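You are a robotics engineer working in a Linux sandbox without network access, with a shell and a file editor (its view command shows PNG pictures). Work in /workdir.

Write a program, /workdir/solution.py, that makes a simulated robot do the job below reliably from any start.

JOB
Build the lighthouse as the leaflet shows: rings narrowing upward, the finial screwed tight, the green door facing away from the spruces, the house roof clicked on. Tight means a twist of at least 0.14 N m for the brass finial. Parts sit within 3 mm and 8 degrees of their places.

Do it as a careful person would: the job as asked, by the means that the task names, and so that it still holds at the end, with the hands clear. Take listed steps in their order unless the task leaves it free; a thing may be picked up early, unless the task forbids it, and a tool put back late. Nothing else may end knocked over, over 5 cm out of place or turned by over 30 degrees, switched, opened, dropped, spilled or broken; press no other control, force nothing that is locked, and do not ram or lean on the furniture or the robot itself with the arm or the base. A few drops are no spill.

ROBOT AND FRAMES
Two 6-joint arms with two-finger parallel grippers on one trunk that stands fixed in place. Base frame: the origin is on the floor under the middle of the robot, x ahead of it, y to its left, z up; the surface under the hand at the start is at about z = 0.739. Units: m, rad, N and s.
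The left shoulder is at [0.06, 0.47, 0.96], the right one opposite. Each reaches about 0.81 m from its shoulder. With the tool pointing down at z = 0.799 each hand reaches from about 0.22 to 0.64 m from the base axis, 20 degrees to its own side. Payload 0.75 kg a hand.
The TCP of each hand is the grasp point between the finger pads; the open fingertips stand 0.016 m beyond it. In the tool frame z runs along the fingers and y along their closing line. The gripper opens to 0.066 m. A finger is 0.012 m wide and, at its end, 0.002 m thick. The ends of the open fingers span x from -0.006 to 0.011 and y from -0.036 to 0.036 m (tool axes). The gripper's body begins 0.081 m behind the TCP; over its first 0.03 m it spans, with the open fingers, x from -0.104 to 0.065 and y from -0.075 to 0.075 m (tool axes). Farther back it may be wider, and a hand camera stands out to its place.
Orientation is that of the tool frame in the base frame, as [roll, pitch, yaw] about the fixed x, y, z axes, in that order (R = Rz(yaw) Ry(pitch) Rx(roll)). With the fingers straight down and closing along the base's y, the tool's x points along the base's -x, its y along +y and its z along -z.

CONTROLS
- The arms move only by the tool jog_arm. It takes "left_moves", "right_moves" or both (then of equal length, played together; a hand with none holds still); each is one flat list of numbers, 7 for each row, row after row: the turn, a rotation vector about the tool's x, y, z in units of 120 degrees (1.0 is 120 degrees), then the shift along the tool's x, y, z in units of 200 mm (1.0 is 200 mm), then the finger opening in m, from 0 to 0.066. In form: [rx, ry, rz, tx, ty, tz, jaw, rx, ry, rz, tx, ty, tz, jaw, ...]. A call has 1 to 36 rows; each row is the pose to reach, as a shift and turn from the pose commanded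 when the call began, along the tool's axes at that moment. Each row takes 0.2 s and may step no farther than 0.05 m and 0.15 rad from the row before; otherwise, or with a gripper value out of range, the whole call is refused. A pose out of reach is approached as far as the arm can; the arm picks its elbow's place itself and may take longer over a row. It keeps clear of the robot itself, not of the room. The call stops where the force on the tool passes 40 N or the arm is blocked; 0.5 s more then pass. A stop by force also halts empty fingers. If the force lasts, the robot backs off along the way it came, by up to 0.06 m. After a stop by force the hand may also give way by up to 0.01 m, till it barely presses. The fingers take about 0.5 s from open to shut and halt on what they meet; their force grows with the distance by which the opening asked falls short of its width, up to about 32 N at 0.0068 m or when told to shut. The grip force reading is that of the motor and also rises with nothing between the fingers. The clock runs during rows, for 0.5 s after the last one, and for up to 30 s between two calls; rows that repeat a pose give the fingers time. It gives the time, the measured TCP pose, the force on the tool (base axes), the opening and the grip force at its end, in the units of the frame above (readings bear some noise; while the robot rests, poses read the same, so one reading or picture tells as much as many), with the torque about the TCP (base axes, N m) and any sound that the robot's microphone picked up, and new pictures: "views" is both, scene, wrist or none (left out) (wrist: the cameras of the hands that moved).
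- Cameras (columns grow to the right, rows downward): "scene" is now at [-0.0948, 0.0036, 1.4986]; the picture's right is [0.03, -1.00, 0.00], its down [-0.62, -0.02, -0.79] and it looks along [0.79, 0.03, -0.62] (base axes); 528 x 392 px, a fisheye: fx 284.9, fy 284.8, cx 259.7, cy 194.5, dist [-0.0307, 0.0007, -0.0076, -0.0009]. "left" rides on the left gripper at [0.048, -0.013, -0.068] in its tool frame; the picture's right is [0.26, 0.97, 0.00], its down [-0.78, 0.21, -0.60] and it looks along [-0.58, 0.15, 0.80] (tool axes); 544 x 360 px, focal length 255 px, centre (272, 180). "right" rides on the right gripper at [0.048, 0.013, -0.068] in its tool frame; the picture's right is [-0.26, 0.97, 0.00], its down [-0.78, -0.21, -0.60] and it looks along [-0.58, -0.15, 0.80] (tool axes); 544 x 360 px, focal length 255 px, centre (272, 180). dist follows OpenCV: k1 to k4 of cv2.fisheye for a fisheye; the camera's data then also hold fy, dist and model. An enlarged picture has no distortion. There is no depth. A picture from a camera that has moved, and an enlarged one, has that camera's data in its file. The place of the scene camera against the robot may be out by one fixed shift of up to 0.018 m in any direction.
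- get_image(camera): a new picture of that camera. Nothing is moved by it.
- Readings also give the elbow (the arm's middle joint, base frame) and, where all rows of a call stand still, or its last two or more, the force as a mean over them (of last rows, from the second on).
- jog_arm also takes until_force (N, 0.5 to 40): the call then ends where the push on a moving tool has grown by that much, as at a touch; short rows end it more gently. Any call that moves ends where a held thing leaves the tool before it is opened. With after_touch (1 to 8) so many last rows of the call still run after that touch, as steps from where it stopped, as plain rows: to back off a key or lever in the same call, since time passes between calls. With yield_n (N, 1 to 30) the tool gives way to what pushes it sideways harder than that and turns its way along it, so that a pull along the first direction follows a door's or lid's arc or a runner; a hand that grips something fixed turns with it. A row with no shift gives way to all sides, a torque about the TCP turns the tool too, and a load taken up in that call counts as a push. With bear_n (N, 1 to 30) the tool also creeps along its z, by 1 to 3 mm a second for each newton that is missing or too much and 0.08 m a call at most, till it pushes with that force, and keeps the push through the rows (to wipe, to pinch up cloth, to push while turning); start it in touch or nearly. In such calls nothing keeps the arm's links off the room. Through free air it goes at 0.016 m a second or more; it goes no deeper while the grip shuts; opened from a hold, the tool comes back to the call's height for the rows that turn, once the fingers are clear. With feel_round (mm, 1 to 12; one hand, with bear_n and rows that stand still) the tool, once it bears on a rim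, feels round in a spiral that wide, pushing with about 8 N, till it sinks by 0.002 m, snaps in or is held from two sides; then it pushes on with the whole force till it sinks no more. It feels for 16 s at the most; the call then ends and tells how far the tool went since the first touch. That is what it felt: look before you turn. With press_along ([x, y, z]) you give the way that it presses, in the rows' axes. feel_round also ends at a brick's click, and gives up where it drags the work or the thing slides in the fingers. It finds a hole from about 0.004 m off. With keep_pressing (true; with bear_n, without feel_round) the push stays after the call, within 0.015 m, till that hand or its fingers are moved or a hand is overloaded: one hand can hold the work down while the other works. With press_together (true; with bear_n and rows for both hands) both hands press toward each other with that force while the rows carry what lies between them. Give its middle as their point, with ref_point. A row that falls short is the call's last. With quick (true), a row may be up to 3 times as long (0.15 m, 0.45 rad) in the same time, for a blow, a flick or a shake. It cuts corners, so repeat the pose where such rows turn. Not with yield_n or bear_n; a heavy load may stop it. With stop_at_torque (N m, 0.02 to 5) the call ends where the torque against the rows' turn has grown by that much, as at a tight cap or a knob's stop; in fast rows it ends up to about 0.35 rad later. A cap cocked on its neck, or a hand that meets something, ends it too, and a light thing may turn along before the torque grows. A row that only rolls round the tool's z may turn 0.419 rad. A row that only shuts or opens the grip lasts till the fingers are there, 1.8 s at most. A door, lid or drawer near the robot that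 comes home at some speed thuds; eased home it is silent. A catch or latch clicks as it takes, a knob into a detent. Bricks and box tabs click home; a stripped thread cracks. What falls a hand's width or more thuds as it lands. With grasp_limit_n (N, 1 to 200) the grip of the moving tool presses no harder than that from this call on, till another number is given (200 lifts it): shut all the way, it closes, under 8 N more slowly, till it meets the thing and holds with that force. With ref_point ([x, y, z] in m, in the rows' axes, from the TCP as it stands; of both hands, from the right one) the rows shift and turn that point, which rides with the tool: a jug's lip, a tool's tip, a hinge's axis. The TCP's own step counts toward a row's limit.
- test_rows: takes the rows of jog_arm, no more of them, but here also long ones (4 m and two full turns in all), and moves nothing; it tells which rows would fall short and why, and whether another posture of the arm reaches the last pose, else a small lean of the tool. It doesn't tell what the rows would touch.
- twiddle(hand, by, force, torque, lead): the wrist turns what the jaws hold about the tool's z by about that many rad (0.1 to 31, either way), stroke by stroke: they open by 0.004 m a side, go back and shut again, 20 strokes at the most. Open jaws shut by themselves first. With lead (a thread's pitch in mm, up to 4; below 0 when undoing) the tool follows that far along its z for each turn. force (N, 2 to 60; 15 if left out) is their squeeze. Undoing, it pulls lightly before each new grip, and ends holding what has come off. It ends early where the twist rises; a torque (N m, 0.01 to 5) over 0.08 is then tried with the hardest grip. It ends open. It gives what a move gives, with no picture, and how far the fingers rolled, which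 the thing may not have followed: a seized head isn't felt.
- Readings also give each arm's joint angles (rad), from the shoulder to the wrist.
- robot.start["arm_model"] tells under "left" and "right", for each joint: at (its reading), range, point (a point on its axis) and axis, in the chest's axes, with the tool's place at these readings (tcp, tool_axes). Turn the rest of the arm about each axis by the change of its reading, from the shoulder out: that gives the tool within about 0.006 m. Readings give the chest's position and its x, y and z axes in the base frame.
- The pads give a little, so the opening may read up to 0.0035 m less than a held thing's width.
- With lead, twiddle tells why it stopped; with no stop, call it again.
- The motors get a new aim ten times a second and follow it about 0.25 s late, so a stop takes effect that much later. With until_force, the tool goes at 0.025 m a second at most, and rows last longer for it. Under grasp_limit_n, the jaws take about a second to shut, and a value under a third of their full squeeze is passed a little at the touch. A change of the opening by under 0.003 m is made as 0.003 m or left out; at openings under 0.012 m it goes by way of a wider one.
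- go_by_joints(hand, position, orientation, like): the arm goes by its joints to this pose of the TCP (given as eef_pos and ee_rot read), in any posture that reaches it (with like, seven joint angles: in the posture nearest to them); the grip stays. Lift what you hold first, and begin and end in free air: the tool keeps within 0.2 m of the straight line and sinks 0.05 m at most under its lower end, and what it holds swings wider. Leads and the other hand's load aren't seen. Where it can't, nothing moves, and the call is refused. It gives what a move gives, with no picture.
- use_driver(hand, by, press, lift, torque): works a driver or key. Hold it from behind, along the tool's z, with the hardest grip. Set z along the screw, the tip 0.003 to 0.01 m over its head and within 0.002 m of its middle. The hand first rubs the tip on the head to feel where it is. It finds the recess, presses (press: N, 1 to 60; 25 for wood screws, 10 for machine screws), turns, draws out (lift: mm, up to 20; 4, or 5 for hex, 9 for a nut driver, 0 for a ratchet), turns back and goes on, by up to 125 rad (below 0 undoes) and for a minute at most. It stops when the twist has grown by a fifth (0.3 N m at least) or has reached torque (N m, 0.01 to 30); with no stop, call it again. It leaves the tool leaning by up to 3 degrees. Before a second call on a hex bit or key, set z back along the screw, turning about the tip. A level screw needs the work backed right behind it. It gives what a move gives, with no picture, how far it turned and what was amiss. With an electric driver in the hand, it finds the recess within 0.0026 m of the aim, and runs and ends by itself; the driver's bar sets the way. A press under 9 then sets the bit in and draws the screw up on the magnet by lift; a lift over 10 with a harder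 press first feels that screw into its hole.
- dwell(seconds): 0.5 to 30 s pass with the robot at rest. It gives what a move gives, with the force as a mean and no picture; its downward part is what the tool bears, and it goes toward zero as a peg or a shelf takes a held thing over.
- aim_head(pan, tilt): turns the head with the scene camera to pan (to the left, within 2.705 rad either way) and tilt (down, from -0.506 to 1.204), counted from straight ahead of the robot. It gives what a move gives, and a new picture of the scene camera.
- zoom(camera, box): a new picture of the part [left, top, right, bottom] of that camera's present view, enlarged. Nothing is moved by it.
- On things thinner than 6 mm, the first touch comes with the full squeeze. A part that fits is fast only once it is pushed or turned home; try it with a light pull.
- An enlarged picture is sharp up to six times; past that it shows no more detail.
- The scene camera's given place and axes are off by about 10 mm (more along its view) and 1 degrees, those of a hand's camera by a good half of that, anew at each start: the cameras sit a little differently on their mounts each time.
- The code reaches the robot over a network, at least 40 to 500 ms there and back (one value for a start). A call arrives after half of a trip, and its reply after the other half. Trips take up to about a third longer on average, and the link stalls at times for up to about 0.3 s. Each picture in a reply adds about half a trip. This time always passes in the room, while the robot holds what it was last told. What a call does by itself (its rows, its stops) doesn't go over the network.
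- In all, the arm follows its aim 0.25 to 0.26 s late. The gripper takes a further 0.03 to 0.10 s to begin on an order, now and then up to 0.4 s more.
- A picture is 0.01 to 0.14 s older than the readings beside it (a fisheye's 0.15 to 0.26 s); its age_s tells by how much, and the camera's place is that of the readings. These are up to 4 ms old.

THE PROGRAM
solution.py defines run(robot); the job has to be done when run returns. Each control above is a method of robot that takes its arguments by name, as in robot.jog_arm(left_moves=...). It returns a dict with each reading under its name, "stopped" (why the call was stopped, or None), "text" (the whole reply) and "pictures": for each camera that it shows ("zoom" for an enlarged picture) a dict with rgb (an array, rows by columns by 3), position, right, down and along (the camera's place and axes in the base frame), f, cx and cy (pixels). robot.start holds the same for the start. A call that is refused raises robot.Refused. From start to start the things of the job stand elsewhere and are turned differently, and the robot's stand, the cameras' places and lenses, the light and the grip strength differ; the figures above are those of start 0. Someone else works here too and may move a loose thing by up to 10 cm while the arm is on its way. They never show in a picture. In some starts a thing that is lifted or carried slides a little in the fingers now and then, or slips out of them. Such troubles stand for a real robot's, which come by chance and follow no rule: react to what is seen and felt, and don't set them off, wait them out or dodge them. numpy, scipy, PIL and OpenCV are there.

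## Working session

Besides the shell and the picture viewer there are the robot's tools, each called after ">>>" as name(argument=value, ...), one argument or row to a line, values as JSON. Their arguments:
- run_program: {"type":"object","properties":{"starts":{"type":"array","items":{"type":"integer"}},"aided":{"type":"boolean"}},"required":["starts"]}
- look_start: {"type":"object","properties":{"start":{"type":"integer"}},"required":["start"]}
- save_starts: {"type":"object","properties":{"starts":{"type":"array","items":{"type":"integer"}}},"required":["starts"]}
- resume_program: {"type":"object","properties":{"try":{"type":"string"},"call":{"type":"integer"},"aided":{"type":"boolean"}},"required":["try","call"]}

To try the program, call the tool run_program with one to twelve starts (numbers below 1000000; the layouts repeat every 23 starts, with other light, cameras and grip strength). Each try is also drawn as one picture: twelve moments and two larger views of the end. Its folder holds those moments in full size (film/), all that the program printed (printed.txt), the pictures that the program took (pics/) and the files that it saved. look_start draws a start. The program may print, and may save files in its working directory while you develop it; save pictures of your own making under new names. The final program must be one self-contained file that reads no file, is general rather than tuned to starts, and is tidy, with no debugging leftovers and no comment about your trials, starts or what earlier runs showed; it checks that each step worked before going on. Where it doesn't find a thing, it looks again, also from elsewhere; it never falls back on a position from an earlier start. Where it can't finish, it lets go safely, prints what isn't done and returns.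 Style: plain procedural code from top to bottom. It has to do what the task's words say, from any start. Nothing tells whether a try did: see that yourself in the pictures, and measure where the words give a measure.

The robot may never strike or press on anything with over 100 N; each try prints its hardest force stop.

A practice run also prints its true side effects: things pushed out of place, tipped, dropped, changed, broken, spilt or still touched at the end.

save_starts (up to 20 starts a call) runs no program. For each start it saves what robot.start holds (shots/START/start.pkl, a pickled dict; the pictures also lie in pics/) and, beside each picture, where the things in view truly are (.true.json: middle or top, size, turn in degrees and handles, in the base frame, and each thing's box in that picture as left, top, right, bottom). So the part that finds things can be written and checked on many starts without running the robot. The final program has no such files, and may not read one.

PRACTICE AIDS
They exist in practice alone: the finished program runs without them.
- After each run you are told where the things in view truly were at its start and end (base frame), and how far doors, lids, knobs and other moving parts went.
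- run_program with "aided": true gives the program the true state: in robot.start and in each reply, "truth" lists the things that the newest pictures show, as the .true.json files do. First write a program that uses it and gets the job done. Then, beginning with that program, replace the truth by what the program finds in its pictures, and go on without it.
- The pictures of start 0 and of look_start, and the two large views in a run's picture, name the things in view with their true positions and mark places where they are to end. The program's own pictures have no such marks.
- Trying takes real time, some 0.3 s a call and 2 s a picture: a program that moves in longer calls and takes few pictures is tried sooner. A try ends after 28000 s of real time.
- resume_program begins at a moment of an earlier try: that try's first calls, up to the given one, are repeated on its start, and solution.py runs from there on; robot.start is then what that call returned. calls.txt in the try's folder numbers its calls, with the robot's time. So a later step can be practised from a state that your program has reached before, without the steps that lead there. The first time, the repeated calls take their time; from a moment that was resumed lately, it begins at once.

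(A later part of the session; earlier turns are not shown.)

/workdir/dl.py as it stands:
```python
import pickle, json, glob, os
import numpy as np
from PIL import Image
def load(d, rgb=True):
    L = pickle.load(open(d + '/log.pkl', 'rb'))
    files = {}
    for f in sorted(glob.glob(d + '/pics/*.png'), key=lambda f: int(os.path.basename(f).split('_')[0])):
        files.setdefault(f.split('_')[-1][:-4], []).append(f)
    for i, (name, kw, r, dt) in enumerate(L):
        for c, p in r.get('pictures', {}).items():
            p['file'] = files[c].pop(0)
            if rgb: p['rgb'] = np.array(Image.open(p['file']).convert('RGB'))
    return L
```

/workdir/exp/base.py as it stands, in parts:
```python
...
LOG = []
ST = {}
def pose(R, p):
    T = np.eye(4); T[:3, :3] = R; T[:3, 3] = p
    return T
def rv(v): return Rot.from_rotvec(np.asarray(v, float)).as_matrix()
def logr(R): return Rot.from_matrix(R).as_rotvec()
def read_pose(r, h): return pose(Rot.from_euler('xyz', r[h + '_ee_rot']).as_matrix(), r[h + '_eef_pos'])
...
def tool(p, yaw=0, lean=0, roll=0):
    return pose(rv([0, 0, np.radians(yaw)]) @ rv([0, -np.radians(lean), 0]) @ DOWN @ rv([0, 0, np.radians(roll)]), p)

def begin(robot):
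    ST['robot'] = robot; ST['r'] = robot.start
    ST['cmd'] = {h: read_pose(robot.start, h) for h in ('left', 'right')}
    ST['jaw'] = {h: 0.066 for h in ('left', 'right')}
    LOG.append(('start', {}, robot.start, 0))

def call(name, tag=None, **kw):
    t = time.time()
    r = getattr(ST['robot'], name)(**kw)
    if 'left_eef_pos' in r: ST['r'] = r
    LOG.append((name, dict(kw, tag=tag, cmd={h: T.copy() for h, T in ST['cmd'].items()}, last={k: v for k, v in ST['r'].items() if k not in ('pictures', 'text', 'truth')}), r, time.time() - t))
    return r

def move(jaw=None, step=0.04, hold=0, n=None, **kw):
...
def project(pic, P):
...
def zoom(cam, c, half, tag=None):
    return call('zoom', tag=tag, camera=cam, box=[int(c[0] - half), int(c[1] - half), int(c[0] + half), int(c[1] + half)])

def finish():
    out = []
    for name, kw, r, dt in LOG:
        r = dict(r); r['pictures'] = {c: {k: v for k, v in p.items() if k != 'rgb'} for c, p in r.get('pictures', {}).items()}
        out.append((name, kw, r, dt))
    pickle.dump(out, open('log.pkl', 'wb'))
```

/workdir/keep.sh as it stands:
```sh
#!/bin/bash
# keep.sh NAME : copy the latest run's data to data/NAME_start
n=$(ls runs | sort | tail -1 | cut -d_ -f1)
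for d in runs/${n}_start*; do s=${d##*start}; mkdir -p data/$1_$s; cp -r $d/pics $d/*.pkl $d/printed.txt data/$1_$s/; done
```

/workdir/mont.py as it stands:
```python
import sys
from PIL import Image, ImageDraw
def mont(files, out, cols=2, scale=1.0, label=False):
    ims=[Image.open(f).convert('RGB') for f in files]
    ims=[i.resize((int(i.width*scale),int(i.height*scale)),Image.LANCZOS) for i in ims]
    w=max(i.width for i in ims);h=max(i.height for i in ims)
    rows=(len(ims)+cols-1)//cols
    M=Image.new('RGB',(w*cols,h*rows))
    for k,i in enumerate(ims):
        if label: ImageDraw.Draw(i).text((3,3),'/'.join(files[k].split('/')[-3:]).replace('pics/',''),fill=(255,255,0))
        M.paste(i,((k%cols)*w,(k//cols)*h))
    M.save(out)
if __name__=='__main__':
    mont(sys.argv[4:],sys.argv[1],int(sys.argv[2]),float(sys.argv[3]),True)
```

View /workdir/tmp/a.png

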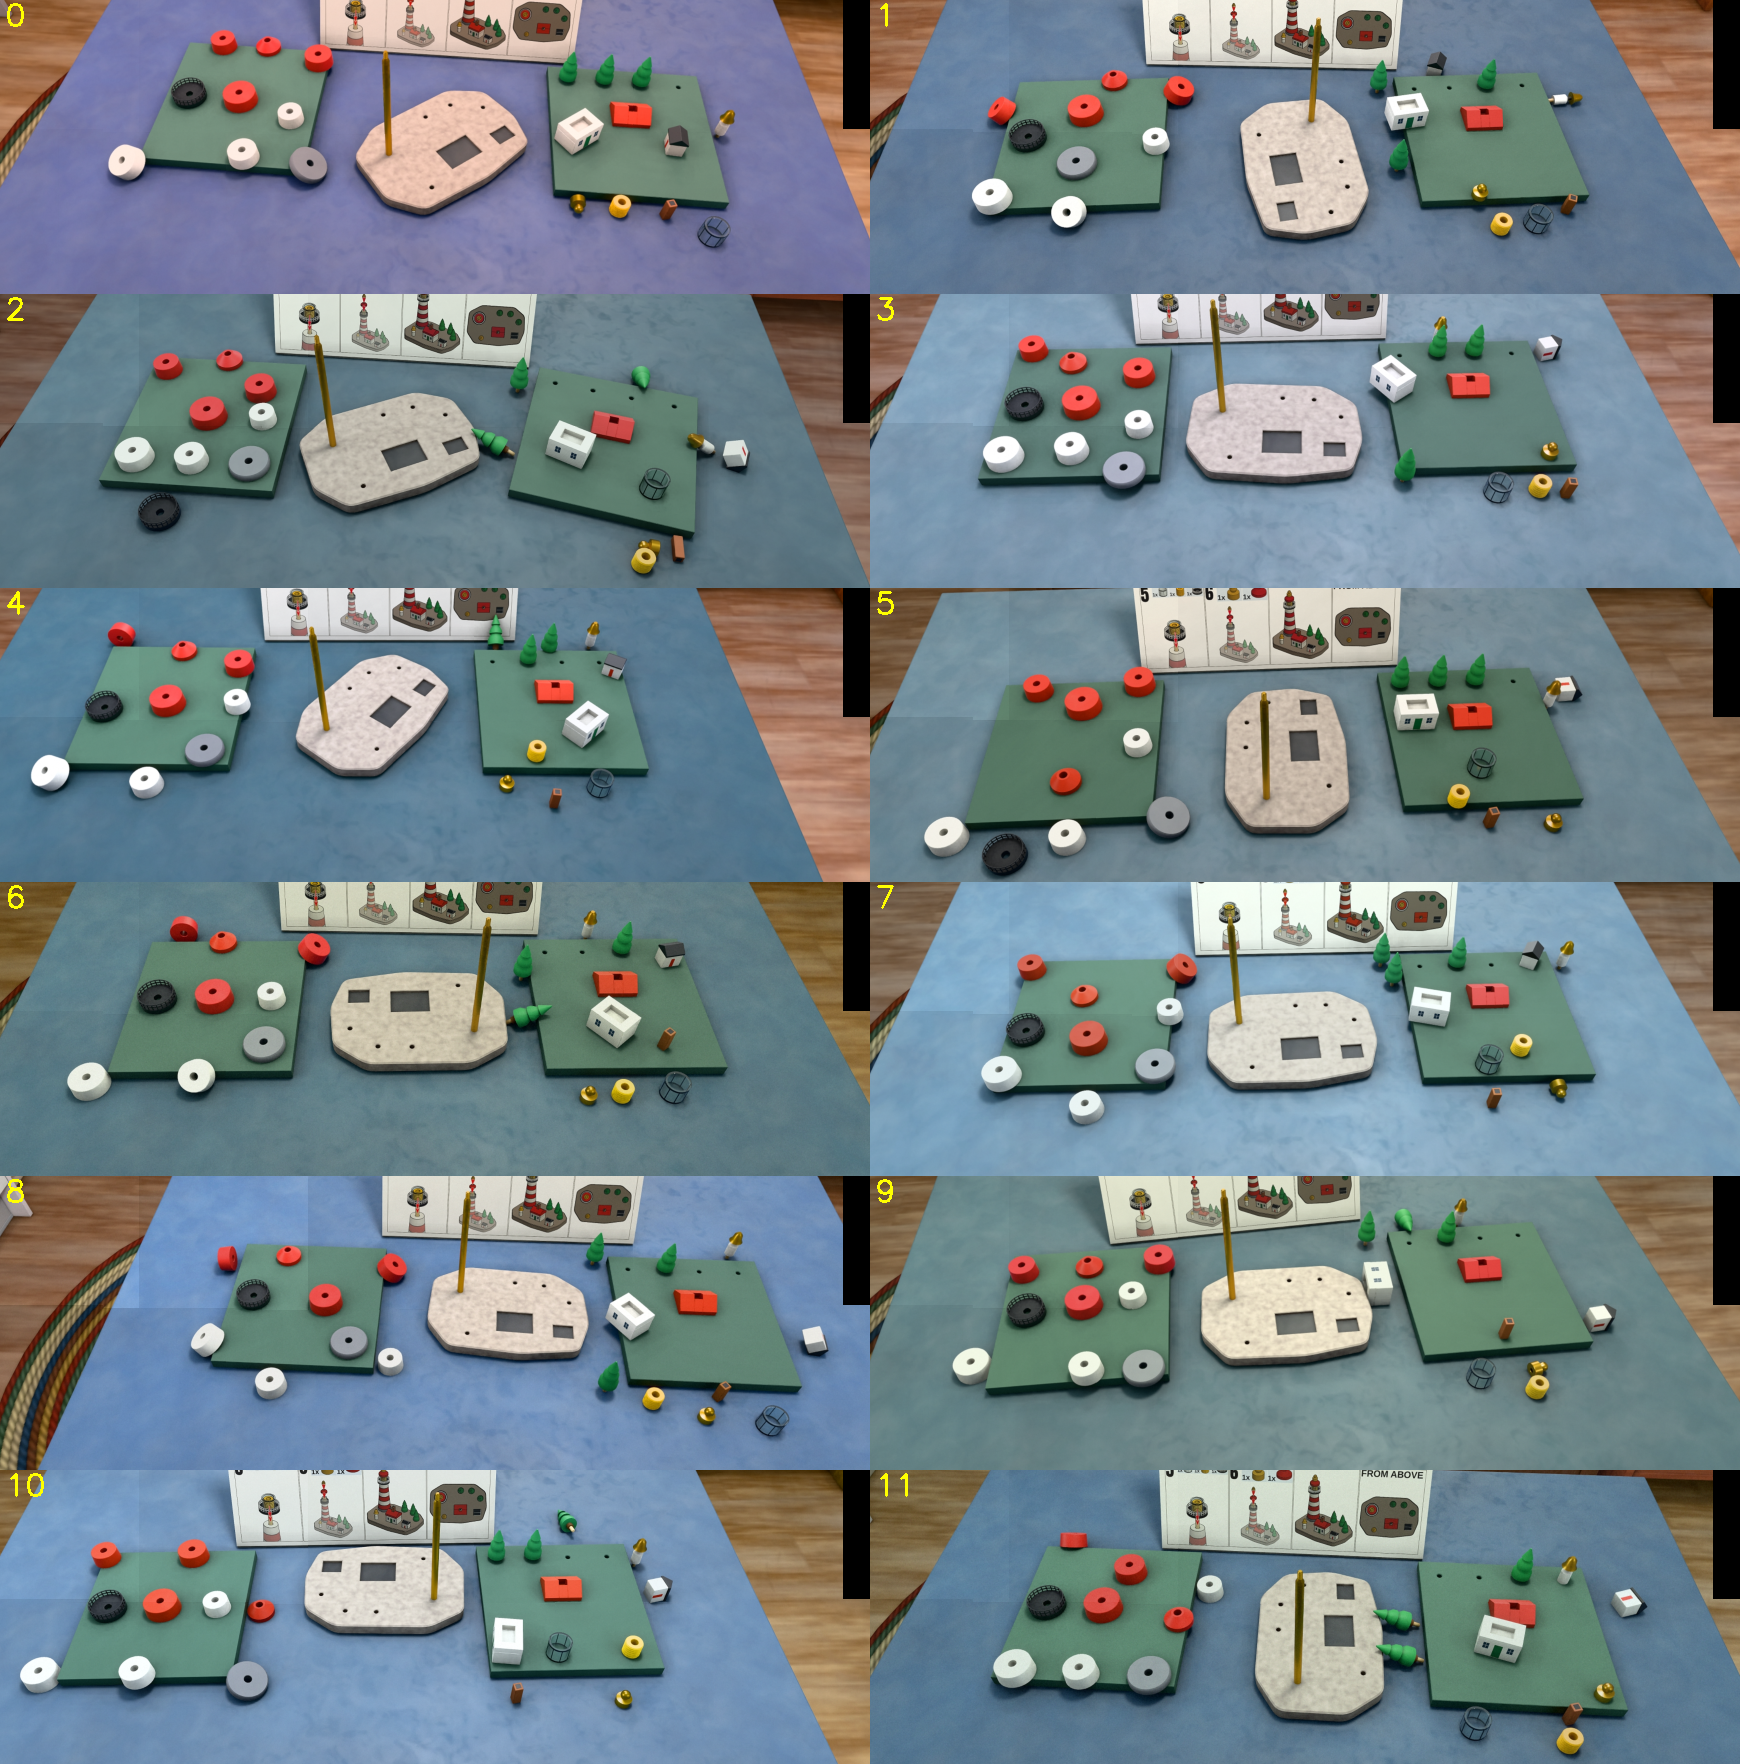

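```bash
cd /workdir; cat > exp/e3.py <<'EOF'

def show(tag, h='right'):
    r = ST['r']; T = read_pose(r, h); C = ST['cmd'][h]
    print(tag, 't', r['time_s'], 'err mm', np.round((T[:3, 3] - C[:3, 3]) * 1e3, 1), 'deg', np.round(np.degrees(logr(T[:3, :3] @ C[:3, :3].T)), 1), 'F', r[h + '_contact_force'], 'gap', r[h+'_finger_gap'], 'dt', round(LOG[-1][3], 2))

def run(robot):
    begin(robot)
    r = move(left=tool([0.25, 0.68, 1.0], 40), right=tool([0.36, -0.21, 1.08], 0), hold=2)
    show('a')
    print(r['text'])
    sc = call('aim_head', pan=0.0, tilt=0.9)['pictures']['scene']
    for roll, jaw in ((0, .066), (45, .066), (45, 0.02), (45, 0.0), (-45, 0.0), (-90, .066), (-135, .066)):
        T = tool([0.25, 0.05, 1.05], 80, 90, roll)
        move(right=T, jaw=jaw, hold=3); show(f'roll {roll}')
        zoom('scene', project(sc, T[:3, 3] - 0.08 * T[:3, 2]), 70, 'grip')
        zoom('scene', project(sc, T[:3, 3] - 0.03 * T[:3, 2]), 35, 'finger')
        call('get_image', camera='right', tag='wrist')
    call('get_image', camera='scene', tag='arm')
    move(right=tool([0.36, -0.15, 1.0], 30), jaw=0.066, hold=2); show('back')
    p = np.array([0.43, -0.12, 0.86])
    move(right=tool(p, 30), hold=2); show('down')
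    call('dwell', seconds=1.0); show('dwell')
    call('dwell', seconds=2.0); show('dwell')
    for ax in range(3):
        for s in (1, 1, 1, 1, -1, -1, -1, -1):
            p[ax] += 0.001 * s
            move(right=tool(p, 30), views='wrist', tag='step'); show(f'ax{ax} {s}')
    finish()
EOF
cat exp/base.py exp/e3.py > solution.py
```

```text
(no output)
```

>>> run_program(
  starts=[3],
)

```text
start 3: the program ran to its end; ended at 57 s after 59 calls; force stops 0; side effects: none; picture: runs/005_start3/film.png
truly, at the start (base frame, m): granite ledge middle [0.499, 0.005, 0.852], turned -91.0 degrees; tower plinth middle [0.419, 0.213, 0.763], turned 71.0 degrees; large red ring middle [0.54, 0.294, 0.767], turned -88.0 degrees; large white ring middle [0.442, 0.384, 0.767], turned -180.0 degrees; medium red ring middle [0.604, 0.216, 0.767], turned 113.0 degrees; medium white ring middle [0.453, 0.291, 0.767], turned -88.0 degrees; small red ring middle [0.657, 0.392, 0.767], turned -57.0 degrees; small white ring middle [0.499, 0.203, 0.767], turned -128.0 degrees; railed gallery middle [0.538, 0.378, 0.767], turned -88.0 degrees; amber lens middle [0.402, -0.365, 0.751], turned -10.0 degrees; lantern window middle [0.398, -0.305, 0.753], turned -82.0 degrees; lantern dome middle [0.631, 0.324, 0.767], turned 90.0 degrees; keeper house middle [0.585, -0.176, 0.775], turned 38.0 degrees; brick chimney middle [0.395, -0.401, 0.756], turned 85.0 degrees; oil shed middle [0.678, -0.448, 0.754], turned -76.0 degrees; toy spruce middle [0.418, -0.176, 0.776], turned 145.0 degrees
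truly, at the end (base frame, m): granite ledge middle [0.499, 0.005, 0.852], turned -91.0 degrees; tower plinth middle [0.419, 0.213, 0.763], turned 71.0 degrees; large red ring middle [0.54, 0.294, 0.767], turned -88.0 degrees; large white ring middle [0.442, 0.384, 0.767], turned -180.0 degrees; medium red ring middle [0.604, 0.216, 0.767], turned 113.0 degrees; medium white ring middle [0.453, 0.291, 0.767], turned -88.0 degrees; small red ring middle [0.657, 0.392, 0.767], turned -57.0 degrees; small white ring middle [0.499, 0.203, 0.767], turned -128.0 degrees; railed gallery middle [0.538, 0.378, 0.767], turned -88.0 degrees; amber lens middle [0.402, -0.365, 0.751], turned -10.0 degrees; lantern window middle [0.398, -0.305, 0.753], turned -82.0 degrees; lantern dome middle [0.631, 0.324, 0.767], turned 90.0 degrees; oil shed middle [0.678, -0.448, 0.754], turned -76.0 degrees; toy spruce middle [0.418, -0.176, 0.776], turned 145.0 degrees; toy spruce middle [0.658, -0.257, 0.782], turned -88.0 degrees; toy spruce middle [0.66, -0.317, 0.782], turned -88.0 degrees
.5   98.4  189.2] deg [-18.9 -82.9 132.5] F [-1.9, -2.8, -0.3] gap 0.066 dt 1.24
ax0 1 t 36.7 err mm [-151.2   98.6  189.1] deg [-18.9 -82.9 132.5] F [-0.9, -0.7, 0.1] gap 0.066 dt 0.92
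ax0 1 t 37.6 err mm [-153.    99.4  189.3] deg [-18.8 -83.  132.5] F [-1.1, -0.8, -0.4] gap 0.066 dt 0.86
ax0 1 t 38.6 err mm [-154.5   99.7  189.3] deg [-18.7 -83.  132.6] F [-1.1, -0.8, 0.9] gap 0.066 dt 0.9
ax0 -1 t 39.5 err mm [-153.6   99.5  189.2] deg [-18.7 -83.  132.6] F [0.2, -1.1, 0.3] gap 0.066 dt 0.89
ax0 -1 t 40.4 err mm [-152.6   99.5  189.2] deg [-18.8 -83.1 132.6] F [-0.9, -0.5, 0.8] gap 0.066 dt 0.85
ax0 -1 t 41.4 err mm [-151.4   99.5  189.2] deg [-18.8 -83.1 132.6] F [-1.3, -1.2, -0.8] gap 0.066 dt 1.11
ax0 -1 t 42.3 err mm [-149.9   99.3  189.2] deg [-18.7 -83.1 132.4] F [-0.4, -0.9, 0.4] gap 0.066 dt 0.87
ax1 1 t 43.2 err mm [-149.6   98.4  190. ] deg [-18.8 -83.3 132.4] F [-0.1, -0.4, 0.8] gap 0.066 dt 0.79
ax1 1 t 44.1 err mm [-149.5   97.4  190.1] deg [-18.9 -83.4 132.3] F [0.8, 2.6, 1.1] gap 0.066 dt 0.84
ax1 1 t 45.0 err mm [-149.4   96.3  189.9] deg [-19.1 -83.5 132.2] F [1.0, 2.1, 1.2] gap 0.066 dt 0.84
ax1 1 t 46.0 err mm [-149.5   94.7  188.6] deg [-18.9 -83.5 132.2] F [-0.2, 2.0, 0.8] gap 0.066 dt 0.87
ax1 -1 t 46.9 err mm [-149.5   95.7  188.6] deg [-18.9 -83.5 132.2] F [-0.3, 0.6, -0.2] gap 0.066 dt 1.09
ax1 -1 t 47.8 err mm [-149.5   96.7  188.6] deg [-18.9 -83.5 132.2] F [0.2, 0.4, 1.4] gap 0.066 dt 0.84
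ax1 -1 t 48.8 err mm [-149.6   97.8  188.6] deg [-18.8 -83.4 132.1] F [0.5, -0.7, -0.2] gap 0.066 dt 0.87
ax1 -1 t 49.7 err mm [-150.1   98.3  187.7] deg [-18.8 -83.2 132.4] F [-0.5, -1.0, -1.8] gap 0.066 dt 0.88
ax2 1 t 50.6 err mm [-150.3   98.2  186.3] deg [-18.7 -83.1 132.4] F [-0.6, -1.0, -1.1] gap 0.066 dt 0.92
ax2 1 t 51.5 err mm [-150.3   98.2  185.3] deg [-18.7 -83.1 132.4] F [-1.0, -0.4, -1.1] gap 0.066 dt 0.87
ax2 1 t 52.5 err mm [-150.    98.   184.1] deg [-18.7 -83.  132.6] F [-0.1, 0.5, -0.8] gap 0.066 dt 1.15
ax2 1 t 53.4 err mm [-150.2   98.   182.8] deg [-18.7 -82.8 132.6] F [1.4, 1.6, -0.7] gap 0.066 dt 0.89
ax2 -1 t 54.3 err mm [-150.2   98.   183.8] deg [-18.7 -82.8 132.6] F [1.0, 2.0, -1.0] gap 0.066 dt 0.88
ax2 -1 t 55.2 err mm [-150.    97.9  184.8] deg [-18.7 -82.8 132.6] F [1.0, 0.9, -0.2] gap 0.066 dt 0.94
ax2 -1 t 56.1 err mm [-150.1   97.9  185.7] deg [-18.7 -82.8 132.6] F [-0.5, 0.1, -0.9] gap 0.066 dt 0.91
ax2 -1 t 57.1 err mm [-150.    97.8  186.7] deg [-18.7 -82.8 132.6] F [-0.9, -1.0, 0.0] gap 0.066 dt 0.9
```

```bash
cd /workdir; ./keep.sh e3; head -50 data/e3_3/printed.txt; python3 - <<'EOF'
from dl import *
from mont import mont
L=load('data/e3_3',False)
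f=lambda tag:[list(r['pictures'].values())[0]['file'] for n,kw,r,dt in L if kw.get('tag')==tag]
g,fi,w=f('grip'),f('finger'),f('wrist')
mont([g[1],g[4],g[6],fi[2],fi[4],f('arm')[0],w[1],w[2],w[3]],'tmp/a.png',3,1,True)
EOF
```

```text
a t 4.0 err mm [  1.5   0.9 -11. ] deg [-0.8  1.4  0. ] F [-0.9, 0.3, -2.9] gap 0.066 dt 2.49
time_s: 4.0
left_eef_pos: [0.2489, 0.6756, 0.9909]
left_ee_rot: [-3.119, -0.019, -2.442]
left_contact_force: [-1.9, -2.9, -0.8]
left_mean force: [-2.32, -2.14, -0.66]
left_torque: [-0.06, 0.01, 0.0]
left_finger_gap: 0.066
left_grip_force: 0.0
left_joint angles: [-0.841, -0.218, 0.0, 2.042, 0.021, 1.34, -0.147]
left_elbow: [0.0548, 0.4651, 1.2659]
right_eef_pos: [0.3615, -0.2091, 1.069]
right_ee_rot: [-3.127, -0.024, -3.141]
right_contact_force: [-0.9, 0.3, -2.9]
right_mean force: [-0.34, -0.38, -1.97]
right_torque: [0.04, -0.1, 0.02]
right_finger_gap: 0.066
right_grip_force: 0.0
right_joint angles: [0.71, 0.154, 0.0, 1.346, 0.005, 1.67, 0.71]
right_elbow: [0.14, -0.4021, 1.247]
left joints allow a turn about the tool's z of: [2.793, -3.142]
right joints allow a turn about the tool's z of: [2.269, -3.665]
chest position: [0.0001, 0.0, 0.9601]
chest axes: [[1.0, 0.0, 0.0], [0.0, 1.0, 0.0], [0.0, 0.0, 1.0]]
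head pan, tilt: [0.194, 0.674]
roll 0 t 8.8 err mm [ 33.3 -79.6  14.6] deg [-18.5  22.  -19.3] F [0.5, 1.5, 1.5] gap 0.066 dt 2.27
roll 45 t 12.1 err mm [ 32.5 -80.1  12.8] deg [-18.7  21.9 -19. ] F [0.0, -0.6, -0.1] gap 0.066 dt 1.61
roll 45 t 14.4 err mm [ 32.4 -80.   13. ] deg [-18.5  22.2 -18.9] F [-0.2, -0.7, 0.5] gap 0.0196 dt 1.03
roll 45 t 16.7 err mm [ 32.9 -80.7  12.1] deg [-18.8  22.3 -18.9] F [-0.4, -0.8, 0.1] gap 0.0 dt 1.03
roll -45 t 21.2 err mm [ 32.  -80.2  10.8] deg [-19.1  22.1 -19.1] F [1.4, 0.4, 1.4] gap 0.0 dt 2.84
roll -90 t 24.5 err mm [ 33.7 -81.   10.8] deg [-19.1  22.2 -19.5] F [-0.4, -0.1, 0.9] gap 0.066 dt 1.69
roll -135 t 27.8 err mm [ 32.7 -80.8  10.8] deg [-19.2  22.3 -19.7] F [-1.6, -1.7, 0.2] gap 0.066 dt 1.64
back t 29.5 err mm [-77.3 119.2  60.8] deg [-19.6 -83.6 131.7] F [-0.4, -0.9, -0.4] gap 0.066 dt 0.64
down t 30.6 err mm [-147.5   97.9  189.1] deg [-19.1 -82.9 132.5] F [-2.0, -3.3, -1.0] gap 0.066 dt 0.74
dwell t 32.3 err mm [-147.5   97.9  189.1] deg [-19.1 -82.9 132.5] F [-2.7, -3.5, -1.5] gap 0.066 dt 0.99
dwell t 34.9 err mm [-147.5   97.9  189.1] deg [-19.1 -82.9 132.5] F [-2.2, -3.4, -0.8] gap 0.066 dt 1.58
ax0 1 t 35.8 err mm [-149.5   98.4  189.2] deg [-18.9 -82.9 132.5] F [-1.9, -2.8, -0.3] gap 0.066 dt 1.24
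ax0 1 t 36.7 err mm [-151.2   98.6  189.1] deg [-18.9 -82.9 132.5] F [-0.9, -0.7, 0.1] gap 0.066 dt 0.92
ax0 1 t 37.6 err mm [-153.    99.4  189.3] deg [-18.8 -83.  132.5] F [-1.1, -0.8, -0.4] gap 0.066 dt 0.86
ax0 1 t 38.6 err mm [-154.5   99.7  189.3] deg [-18.7 -83.  132.6] F [-1.1, -0.8, 0.9] gap 0.066 dt 0.9
ax0 -1 t 39.5 err mm [-153.6   99.5  189.2] deg [-18.7 -83.  132.6] F [0.2, -1.1, 0.3] gap 0.066 dt 0.89
ax0 -1 t 40.4 err mm [-152.6   99.5  189.2] deg [-18.8 -83.1 132.6] F [-0.9, -0.5, 0.8] gap 0.066 dt 0.85
ax0 -1 t 41.4 err mm [-151.4   99.5  189.2] deg [-18.8 -83.1 132.6] F [-1.3, -1.2, -0.8] gap 0.066 dt 1.11
ax0 -1 t 42.3 err mm [-149.9   99.3  189.2] deg [-18.7 -83.1 132.4] F [-0.4, -0.9, 0.4] gap 0.066 dt 0.87
ax1 1 t 43.2 err mm [-149.6   98.4  190. ] deg [-18.8 -83.3 132.4] F [-0.1, -0.4, 0.8] gap 0.066 dt 0.79
ax1 1 t 44.1 err mm [-149.5   97.4  190.1] deg [-18.9 -83.4 132.3] F [0.8, 2.6, 1.1] gap 0.066 dt 0.84
ax1 1 t 45.0 err mm [-149.4   96.3  189.9] deg [-19.1 -83.5 132.2] F [1.0, 2.1, 1.2] gap 0.066 dt 0.84
ax1 1 t 46.0 err mm [-149.5   94.7  188.6] deg [-18.9 -83.5 132.2] F [-0.2, 2.0, 0.8] gap 0.066 dt 0.87
ax1 -1 t 46.9 err mm [-149.5   95.7  188.6] deg [-18.9 -83.5 132.2] F [-0.3, 0.6, -0.2] gap 0.066 dt 1.09
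ax1 -1 t 47.8 err mm [-149.5   96.7  188.6] deg [-18.9 -83.5 132.2] F [0.2, 0.4, 1.4] gap 0.066 dt 0.84
```

View /workdir/tmp/a.png

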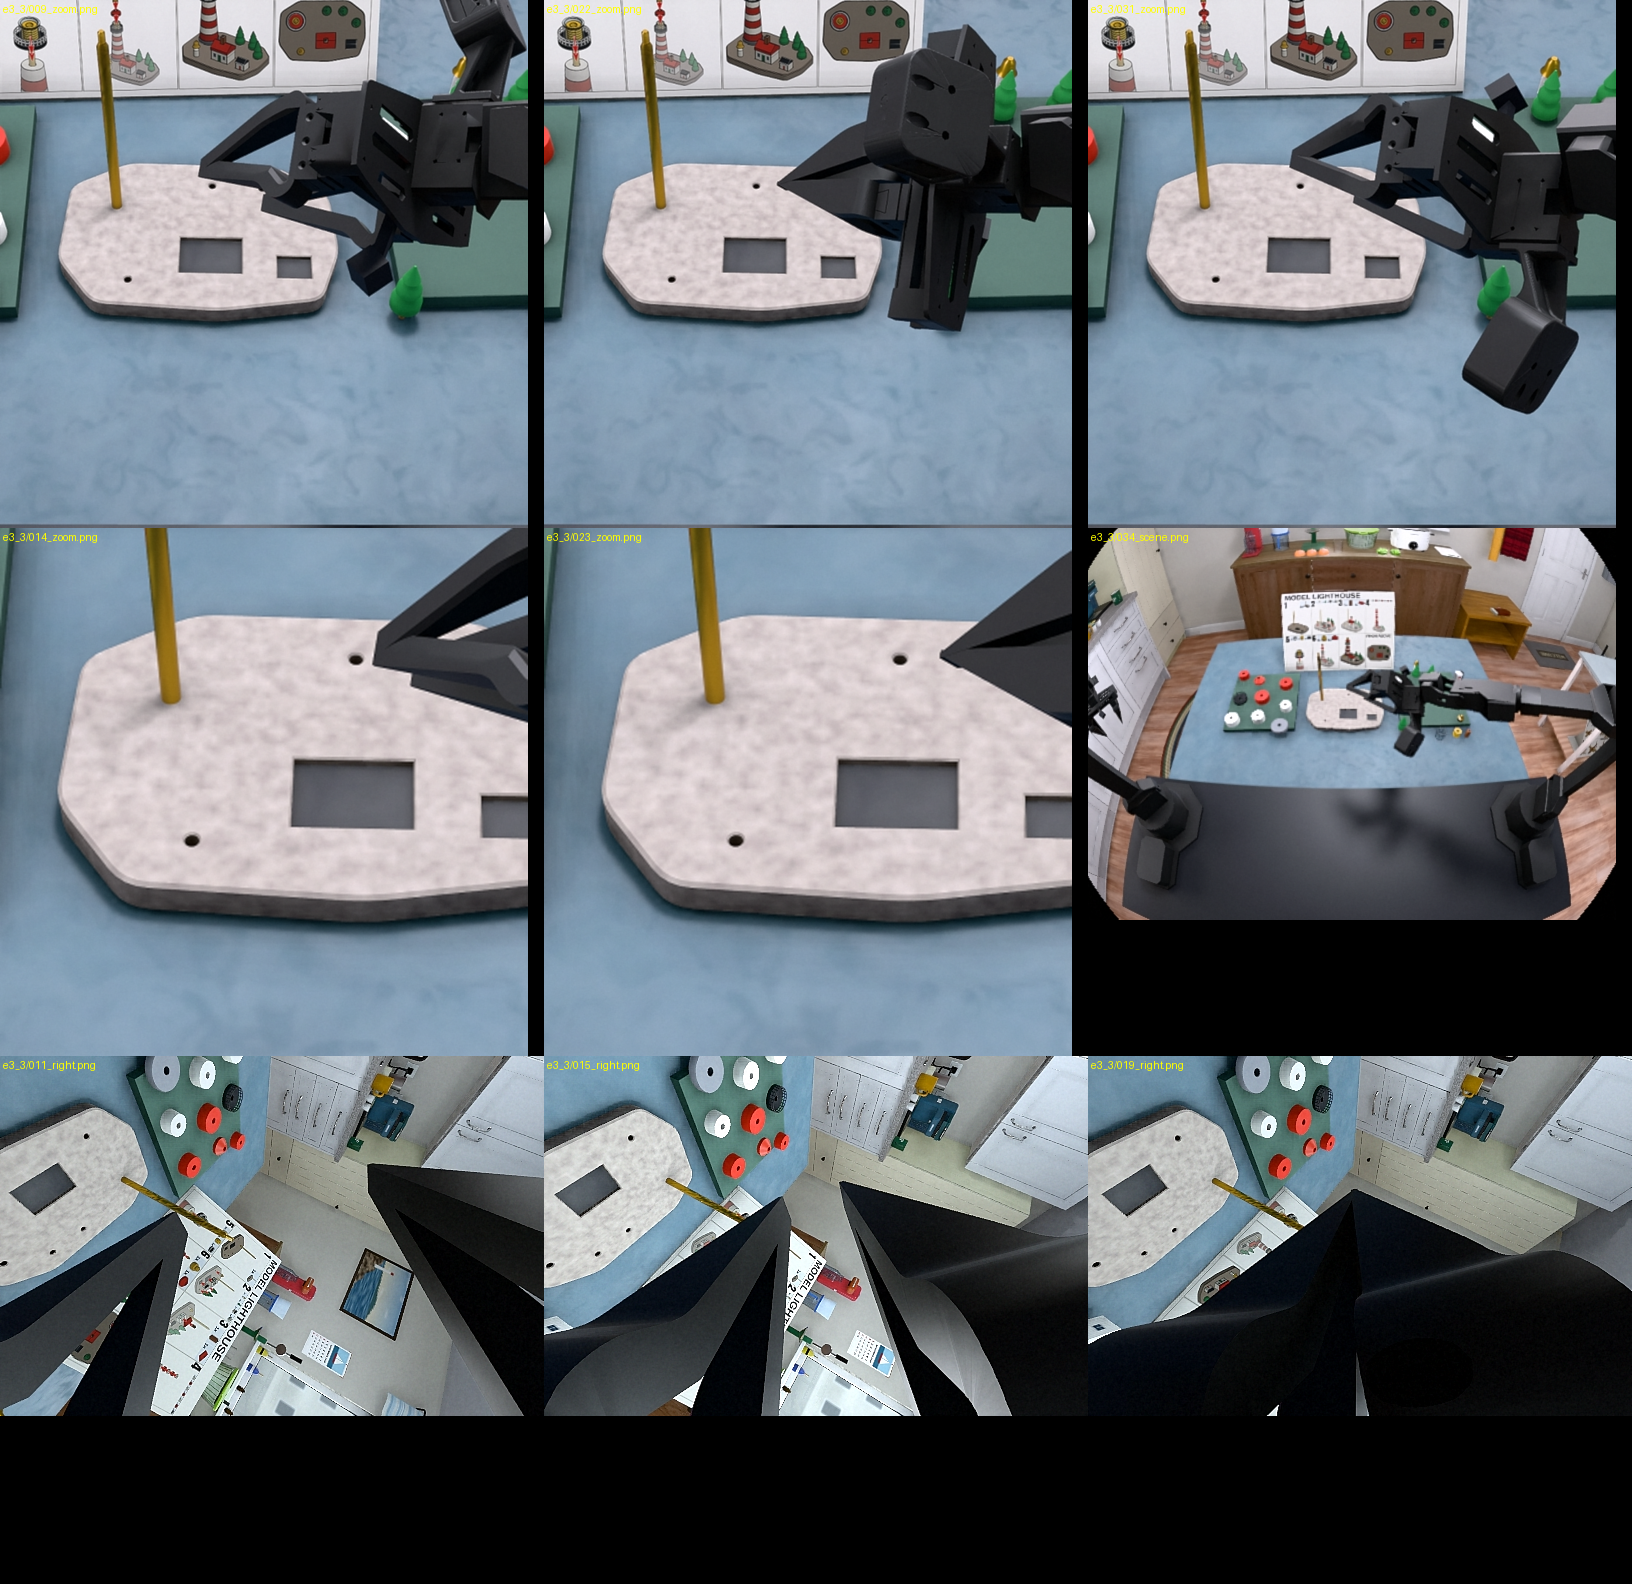

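```bash
cd /workdir; python3 - <<'EOF'
from dl import *
L=load('data/e3_3',False)
import re
k=0
for i,(n,kw,r,dt) in enumerate(L[:40]):
    if n in('jog_arm','aim_head'):
        extra=[l for l in r['text'].split('\n') if not re.match(r'(time_s|left|right_(eef|ee|con|mean|tor|fin|grip|elb)|right joints|chest|head)',l)]
        print(i,n,r['stopped'],extra)
print(L[3][2].keys())
EOF
cat runs/005_start3/calls.txt | head -12; ls runs/005_start3/pics | grep png | head -20 | tr '\n' ' '
```

```text
1 jog_arm None ['right_joint angles: [0.71, 0.154, 0.0, 1.346, 0.005, 1.67, 0.71]']
2 aim_head None ['right_joint angles: [0.71, 0.154, 0.0, 1.346, 0.005, 1.67, 0.71]']
3 jog_arm None ['right_joint angles: [1.098, -0.08, 0.0, 2.049, 0.353, 0.033, -0.093]', "right hand out of reach, approached as far as the arm can: row 12 (row 12: the arm can't take that pose from this posture; short by 0.017 m and 0.122 rad)"]
7 jog_arm None ['right_joint angles: [1.094, -0.08, 0.0, 2.054, 0.7, 0.033, 0.34]']
11 jog_arm None ['right_joint angles: [1.094, -0.08, 0.0, 2.054, 0.73, 0.035, 0.319]']
15 jog_arm None ['right_joint angles: [1.091, -0.08, 0.0, 2.054, 0.721, 0.042, 0.325]']
19 jog_arm None ['right_joint angles: [1.096, -0.079, 0.0, 2.054, 0.489, 0.037, -1.016]']
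23 jog_arm None ['right_joint angles: [1.094, -0.079, 0.0, 2.054, 0.304, 0.037, -1.613]']
27 jog_arm None ['right_joint angles: [1.1, -0.079, 0.0, 2.053, 0.126, 0.037, -2.217]']
32 jog_arm None ['right_joint angles: [1.1, -0.079, 0.0, 2.053, 0.126, 0.037, -2.218]', "right hand out of reach, approached as far as the arm can: row 1 (row 1: the arm can't take that pose from this posture; short by 0.01 m and 0.122 rad)"]
33 jog_arm None ['right_joint angles: [1.108, -0.038, 0.0, 2.04, 0.117, 0.021, -2.206]', "right hand out of reach, approached as far as the arm can: row 1 (row 1: the arm can't take that pose from this posture; short by 0.028 m and 0.0 rad)"]
36 jog_arm None ['right_joint angles: [1.112, -0.038, 0.0, 2.04, 0.093, 0.021, -2.18]']
37 jog_arm None ['right_joint angles: [1.112, -0.038, 0.0, 2.04, 0.075, 0.023, -2.162]']
38 jog_arm None ['right_joint angles: [1.115, -0.038, 0.0, 2.04, 0.072, 0.021, -2.155]']
39 jog_arm None ['right_joint angles: [1.115, -0.038, 0.0, 2.04, 0.063, 0.021, -2.147]']
dict_keys(['stopped', 'text', 'time_s', 'left_eef_pos', 'left_ee_rot', 'left_contact_force', 'left_torque', 'left_finger_gap', 'left_grip_force', 'left_joint angles', 'left_elbow', 'right_eef_pos', 'right_ee_rot', 'right_contact_force', 'right_torque', 'right_finger_gap', 'right_grip_force', 'right_joint angles', 'right_elbow', 'right hand out of reach, approached as far as the arm can', "right joints allow a turn about the tool's z of", 'chest position', 'chest axes', 'head pan, tilt', 'pictures'])
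1 4.0 s jog_arm
2 5.3 s aim_head
3 8.8 s jog_arm
4 8.9 s zoom
5 9.2 s zoom
6 9.4 s get_image
7 12.1 s jog_arm
8 12.2 s zoom
9 12.5 s zoom
10 12.7 s get_image
11 14.4 s jog_arm
12 14.6 s zoom
000_left.png 000_right.png 000_scene.png 002_scene.png 004_zoom.png 005_zoom.png 006_right.png 009_zoom.png 010_zoom.png 011_right.png 013_zoom.png 014_zoom.png 015_right.png 017_zoom.png 018_zoom.png 019_right.png 022_zoom.png 023_zoom.png 024_right.png 027_zoom.png 
```

```bash
cd /workdir; cat >> exp/base.py <<'EOF'

SIGN = {'left': np.array([-1., 1, 1, -1, 1, -1]), 'right': np.ones(6)}
SH = {'left': np.array([0.06, 0.47, 0.96]), 'right': np.array([0.06, -0.47, 0.96])}
UP, BEND, FORE, HAND = 0.30585, 0.19596, 0.3, 0.1997
TOOL0 = np.array([[0., 0, 1], [0, 1, 0], [-1, 0, 0]])
def joints(r, h): return np.delete(r[h + '_joint angles'], 2) * SIGN[h]
def fk(h, q):
    R1 = rv([0, 0, q[0]]); a = q[1] + BEND
    e = SH[h] + R1 @ [UP * np.sin(a), 0, UP * np.cos(a)]
    R3 = R1 @ rv([0, q[1] + q[2] - np.pi / 2, 0])
    R = R3 @ rv([q[3], 0, 0]) @ rv([0, q[4], 0]) @ rv([q[5], 0, 0])
    return pose(R @ TOOL0, e + R3[:, 0] * FORE + R[:, 0] * HAND)
def ik(h, T):
    w = T[:3, 3] - HAND * T[:3, 2] - SH[h]; d = np.linalg.norm(w)
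    assert d < UP + FORE - 0.002, ('reach', d)
    q1 = np.arctan2(w[1], w[0])
    a = np.arctan2(np.hypot(w[0], w[1]), w[2]) - np.arccos((UP**2 + d * d - FORE**2) / (2 * UP * d))
    q3 = np.pi - np.arccos((UP**2 + FORE**2 - d * d) / (2 * UP * FORE)) + BEND
    M = (rv([0, 0, q1]) @ rv([0, a - BEND + q3 - np.pi / 2, 0])).T @ T[:3, :3] @ TOOL0.T
    return np.array([q1, a - BEND, q3, np.arctan2(M[1, 0], -M[2, 0]), np.arccos(M[0, 0]), np.arctan2(M[0, 1], M[0, 2])])
def jmove(h, T, jaw=None, hold=0, **kw):
    C = ST['cmd'][h]; qa, qb = ik(h, C), ik(h, T)
    if jaw is not None: ST['jaw'][h] = jaw
    for n in range(1, 60):
        P = [C] + [fk(h, qa + (qb - qa) * k / n) for k in range(1, n + 1)]
        if all(np.linalg.norm(a[:3, 3] - b[:3, 3]) < 0.045 and np.linalg.norm(logr(a[:3, :3].T @ b[:3, :3])) < 0.14 for a, b in zip(P, P[1:])): break
    P = P[1:] + [P[-1]] * hold
    while P:
        rows = []
        for A in P[:36]:
            d = np.linalg.inv(ST['cmd'][h]) @ A
            rows += list(logr(d[:3, :3]) / np.radians(120)) + list(d[:3, 3] / 0.2) + [ST['jaw'][h]]
        ST['cmd'][h] = P[:36][-1]; P = P[36:]
        r = call('jog_arm', **{h + '_moves': [float(x) for x in rows]}, **({} if P else kw))
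        if r['stopped'] or 'out of reach' in r['text']: print('STOP', r['stopped'], [l for l in r['text'].split('\n') if 'reach' in l])
    return r
def show(tag, h='right'):
    r = ST['r']; T = read_pose(r, h); C = ST['cmd'][h]
    print(tag, 't', r['time_s'], 'err mm', np.round((T[:3, 3] - C[:3, 3]) * 1e3, 1), 'dq mrad', np.round((ik(h, T) - ik(h, C)) * 1e3, 1), 'F', r[h + '_contact_force'], 'gap', r[h+'_finger_gap'])
EOF
cat > exp/e4.py <<'EOF'

def run(robot):
    begin(robot)
    rng = np.random.default_rng(0)
    led = np.array([t for t in robot.start['truth'] if t['name'] == 'granite ledge'][0]['centre'])
    park = dict(left=tool([0.25, 0.68, 1.0], 40), right=tool([0.25, -0.68, 1.0], -40))
    move(hold=2, **park)
    sc = call('aim_head', pan=0.0, tilt=0.9)['pictures']['scene']
    call('dwell', seconds=1.0)
    zoom('scene', project(sc, [led[0], led[1], 0.80]), 48, 'ledge')
    for h, sg in (('right', 1), ('left', -1)):
        jmove(h, tool([0.33, -0.2 * sg, 1.0], 40 * sg))
        k = 0
        while k < (36 if h == 'right' else 16):
            p = np.array([rng.uniform(0.3, 0.42), -sg * rng.uniform(-0.02, 0.3), rng.uniform(0.88, 1.05)])
            T = tool(p, sg * rng.uniform(10, 90), rng.uniform(-15, 45), rng.uniform(-100, 100))
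            try: q = ik(h, T)
            except AssertionError: continue
            c = T @ [0.048, 0.013 * sg, -0.068, 1]; a = T[:3, :3] @ [-0.58, -0.15 * sg, 0.8]; dn = T[:3, :3] @ [-0.78, -0.21 * sg, -0.6]
            d = np.array([led[0], led[1], 0.76]) - c[:3]; d /= np.linalg.norm(d)
            if q[4] < 0.35 or q[4] > 2.1 or abs(q[5]) > 2.9 or d @ (a - 0.3 * dn) / 1.044 < 0.95: continue
            k += 1
            jmove(h, T, hold=3)
            call('get_image', camera=h, tag='cal')
        if h == 'right':
            p = np.array([0.43, -0.08, 0.87])
            jmove(h, tool(p, 40, 10), hold=2); show('down')
            call('dwell', seconds=1.0); show('dwell')
            for ax in range(3):
                for s in (2, 2, 2, 2, 2, -2, -2, -2, -2, -2):
                    p[ax] += 0.001 * s
                    jmove(h, tool(p, 40, 10), hold=2, views='wrist', tag='step'); show(f'ax{ax} {s}')
        jmove(h, tool([0.33, -0.2 * sg, 1.0], 40 * sg))
        jmove(h, park[h])
    finish()
EOF
cat exp/base.py exp/e4.py > solution.py
cat > tmp/s3.py <<'EOF'
import sys; sys.path.insert(0,'.')
from dl import *
import cv2
L=load('data/sv_3')
k=4 # px per nominal mm
s=0.256/0.2485
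W,H=270*k,190*k
u,v=np.meshgrid(np.arange(W),np.arange(H))
X=(u-W/2)/k*1e-3*s;Y=-(v-H/2)/k*1e-3*s
a=np.radians(-91)
P=np.stack([0.499+np.cos(a)*X-np.sin(a)*Y,0.005+np.sin(a)*X+np.cos(a)*Y,X*0+0.757],-1)
M=np.zeros((H,W,3),np.uint8)
for name,kw,r,dt in L:
    if kw.get('tag')=='survey':
        p=r['pictures']['zoom']; d=P-p['position']
        z=d@p['along'];x=(d@p['right'])/z*p['f']+p['cx'];y=(d@p['down'])/z*p['f']+p['cy']
        m=(x>1)&(x<526)&(y>1)&(y<526)
        M[m]=cv2.remap(p['rgb'],x.astype('f'),y.astype('f'),cv2.INTER_CUBIC)[m]
Image.fromarray(M).save('tmp/a.png')
EOF
python3 tmp/s3.py
```

```text
(no output)
```

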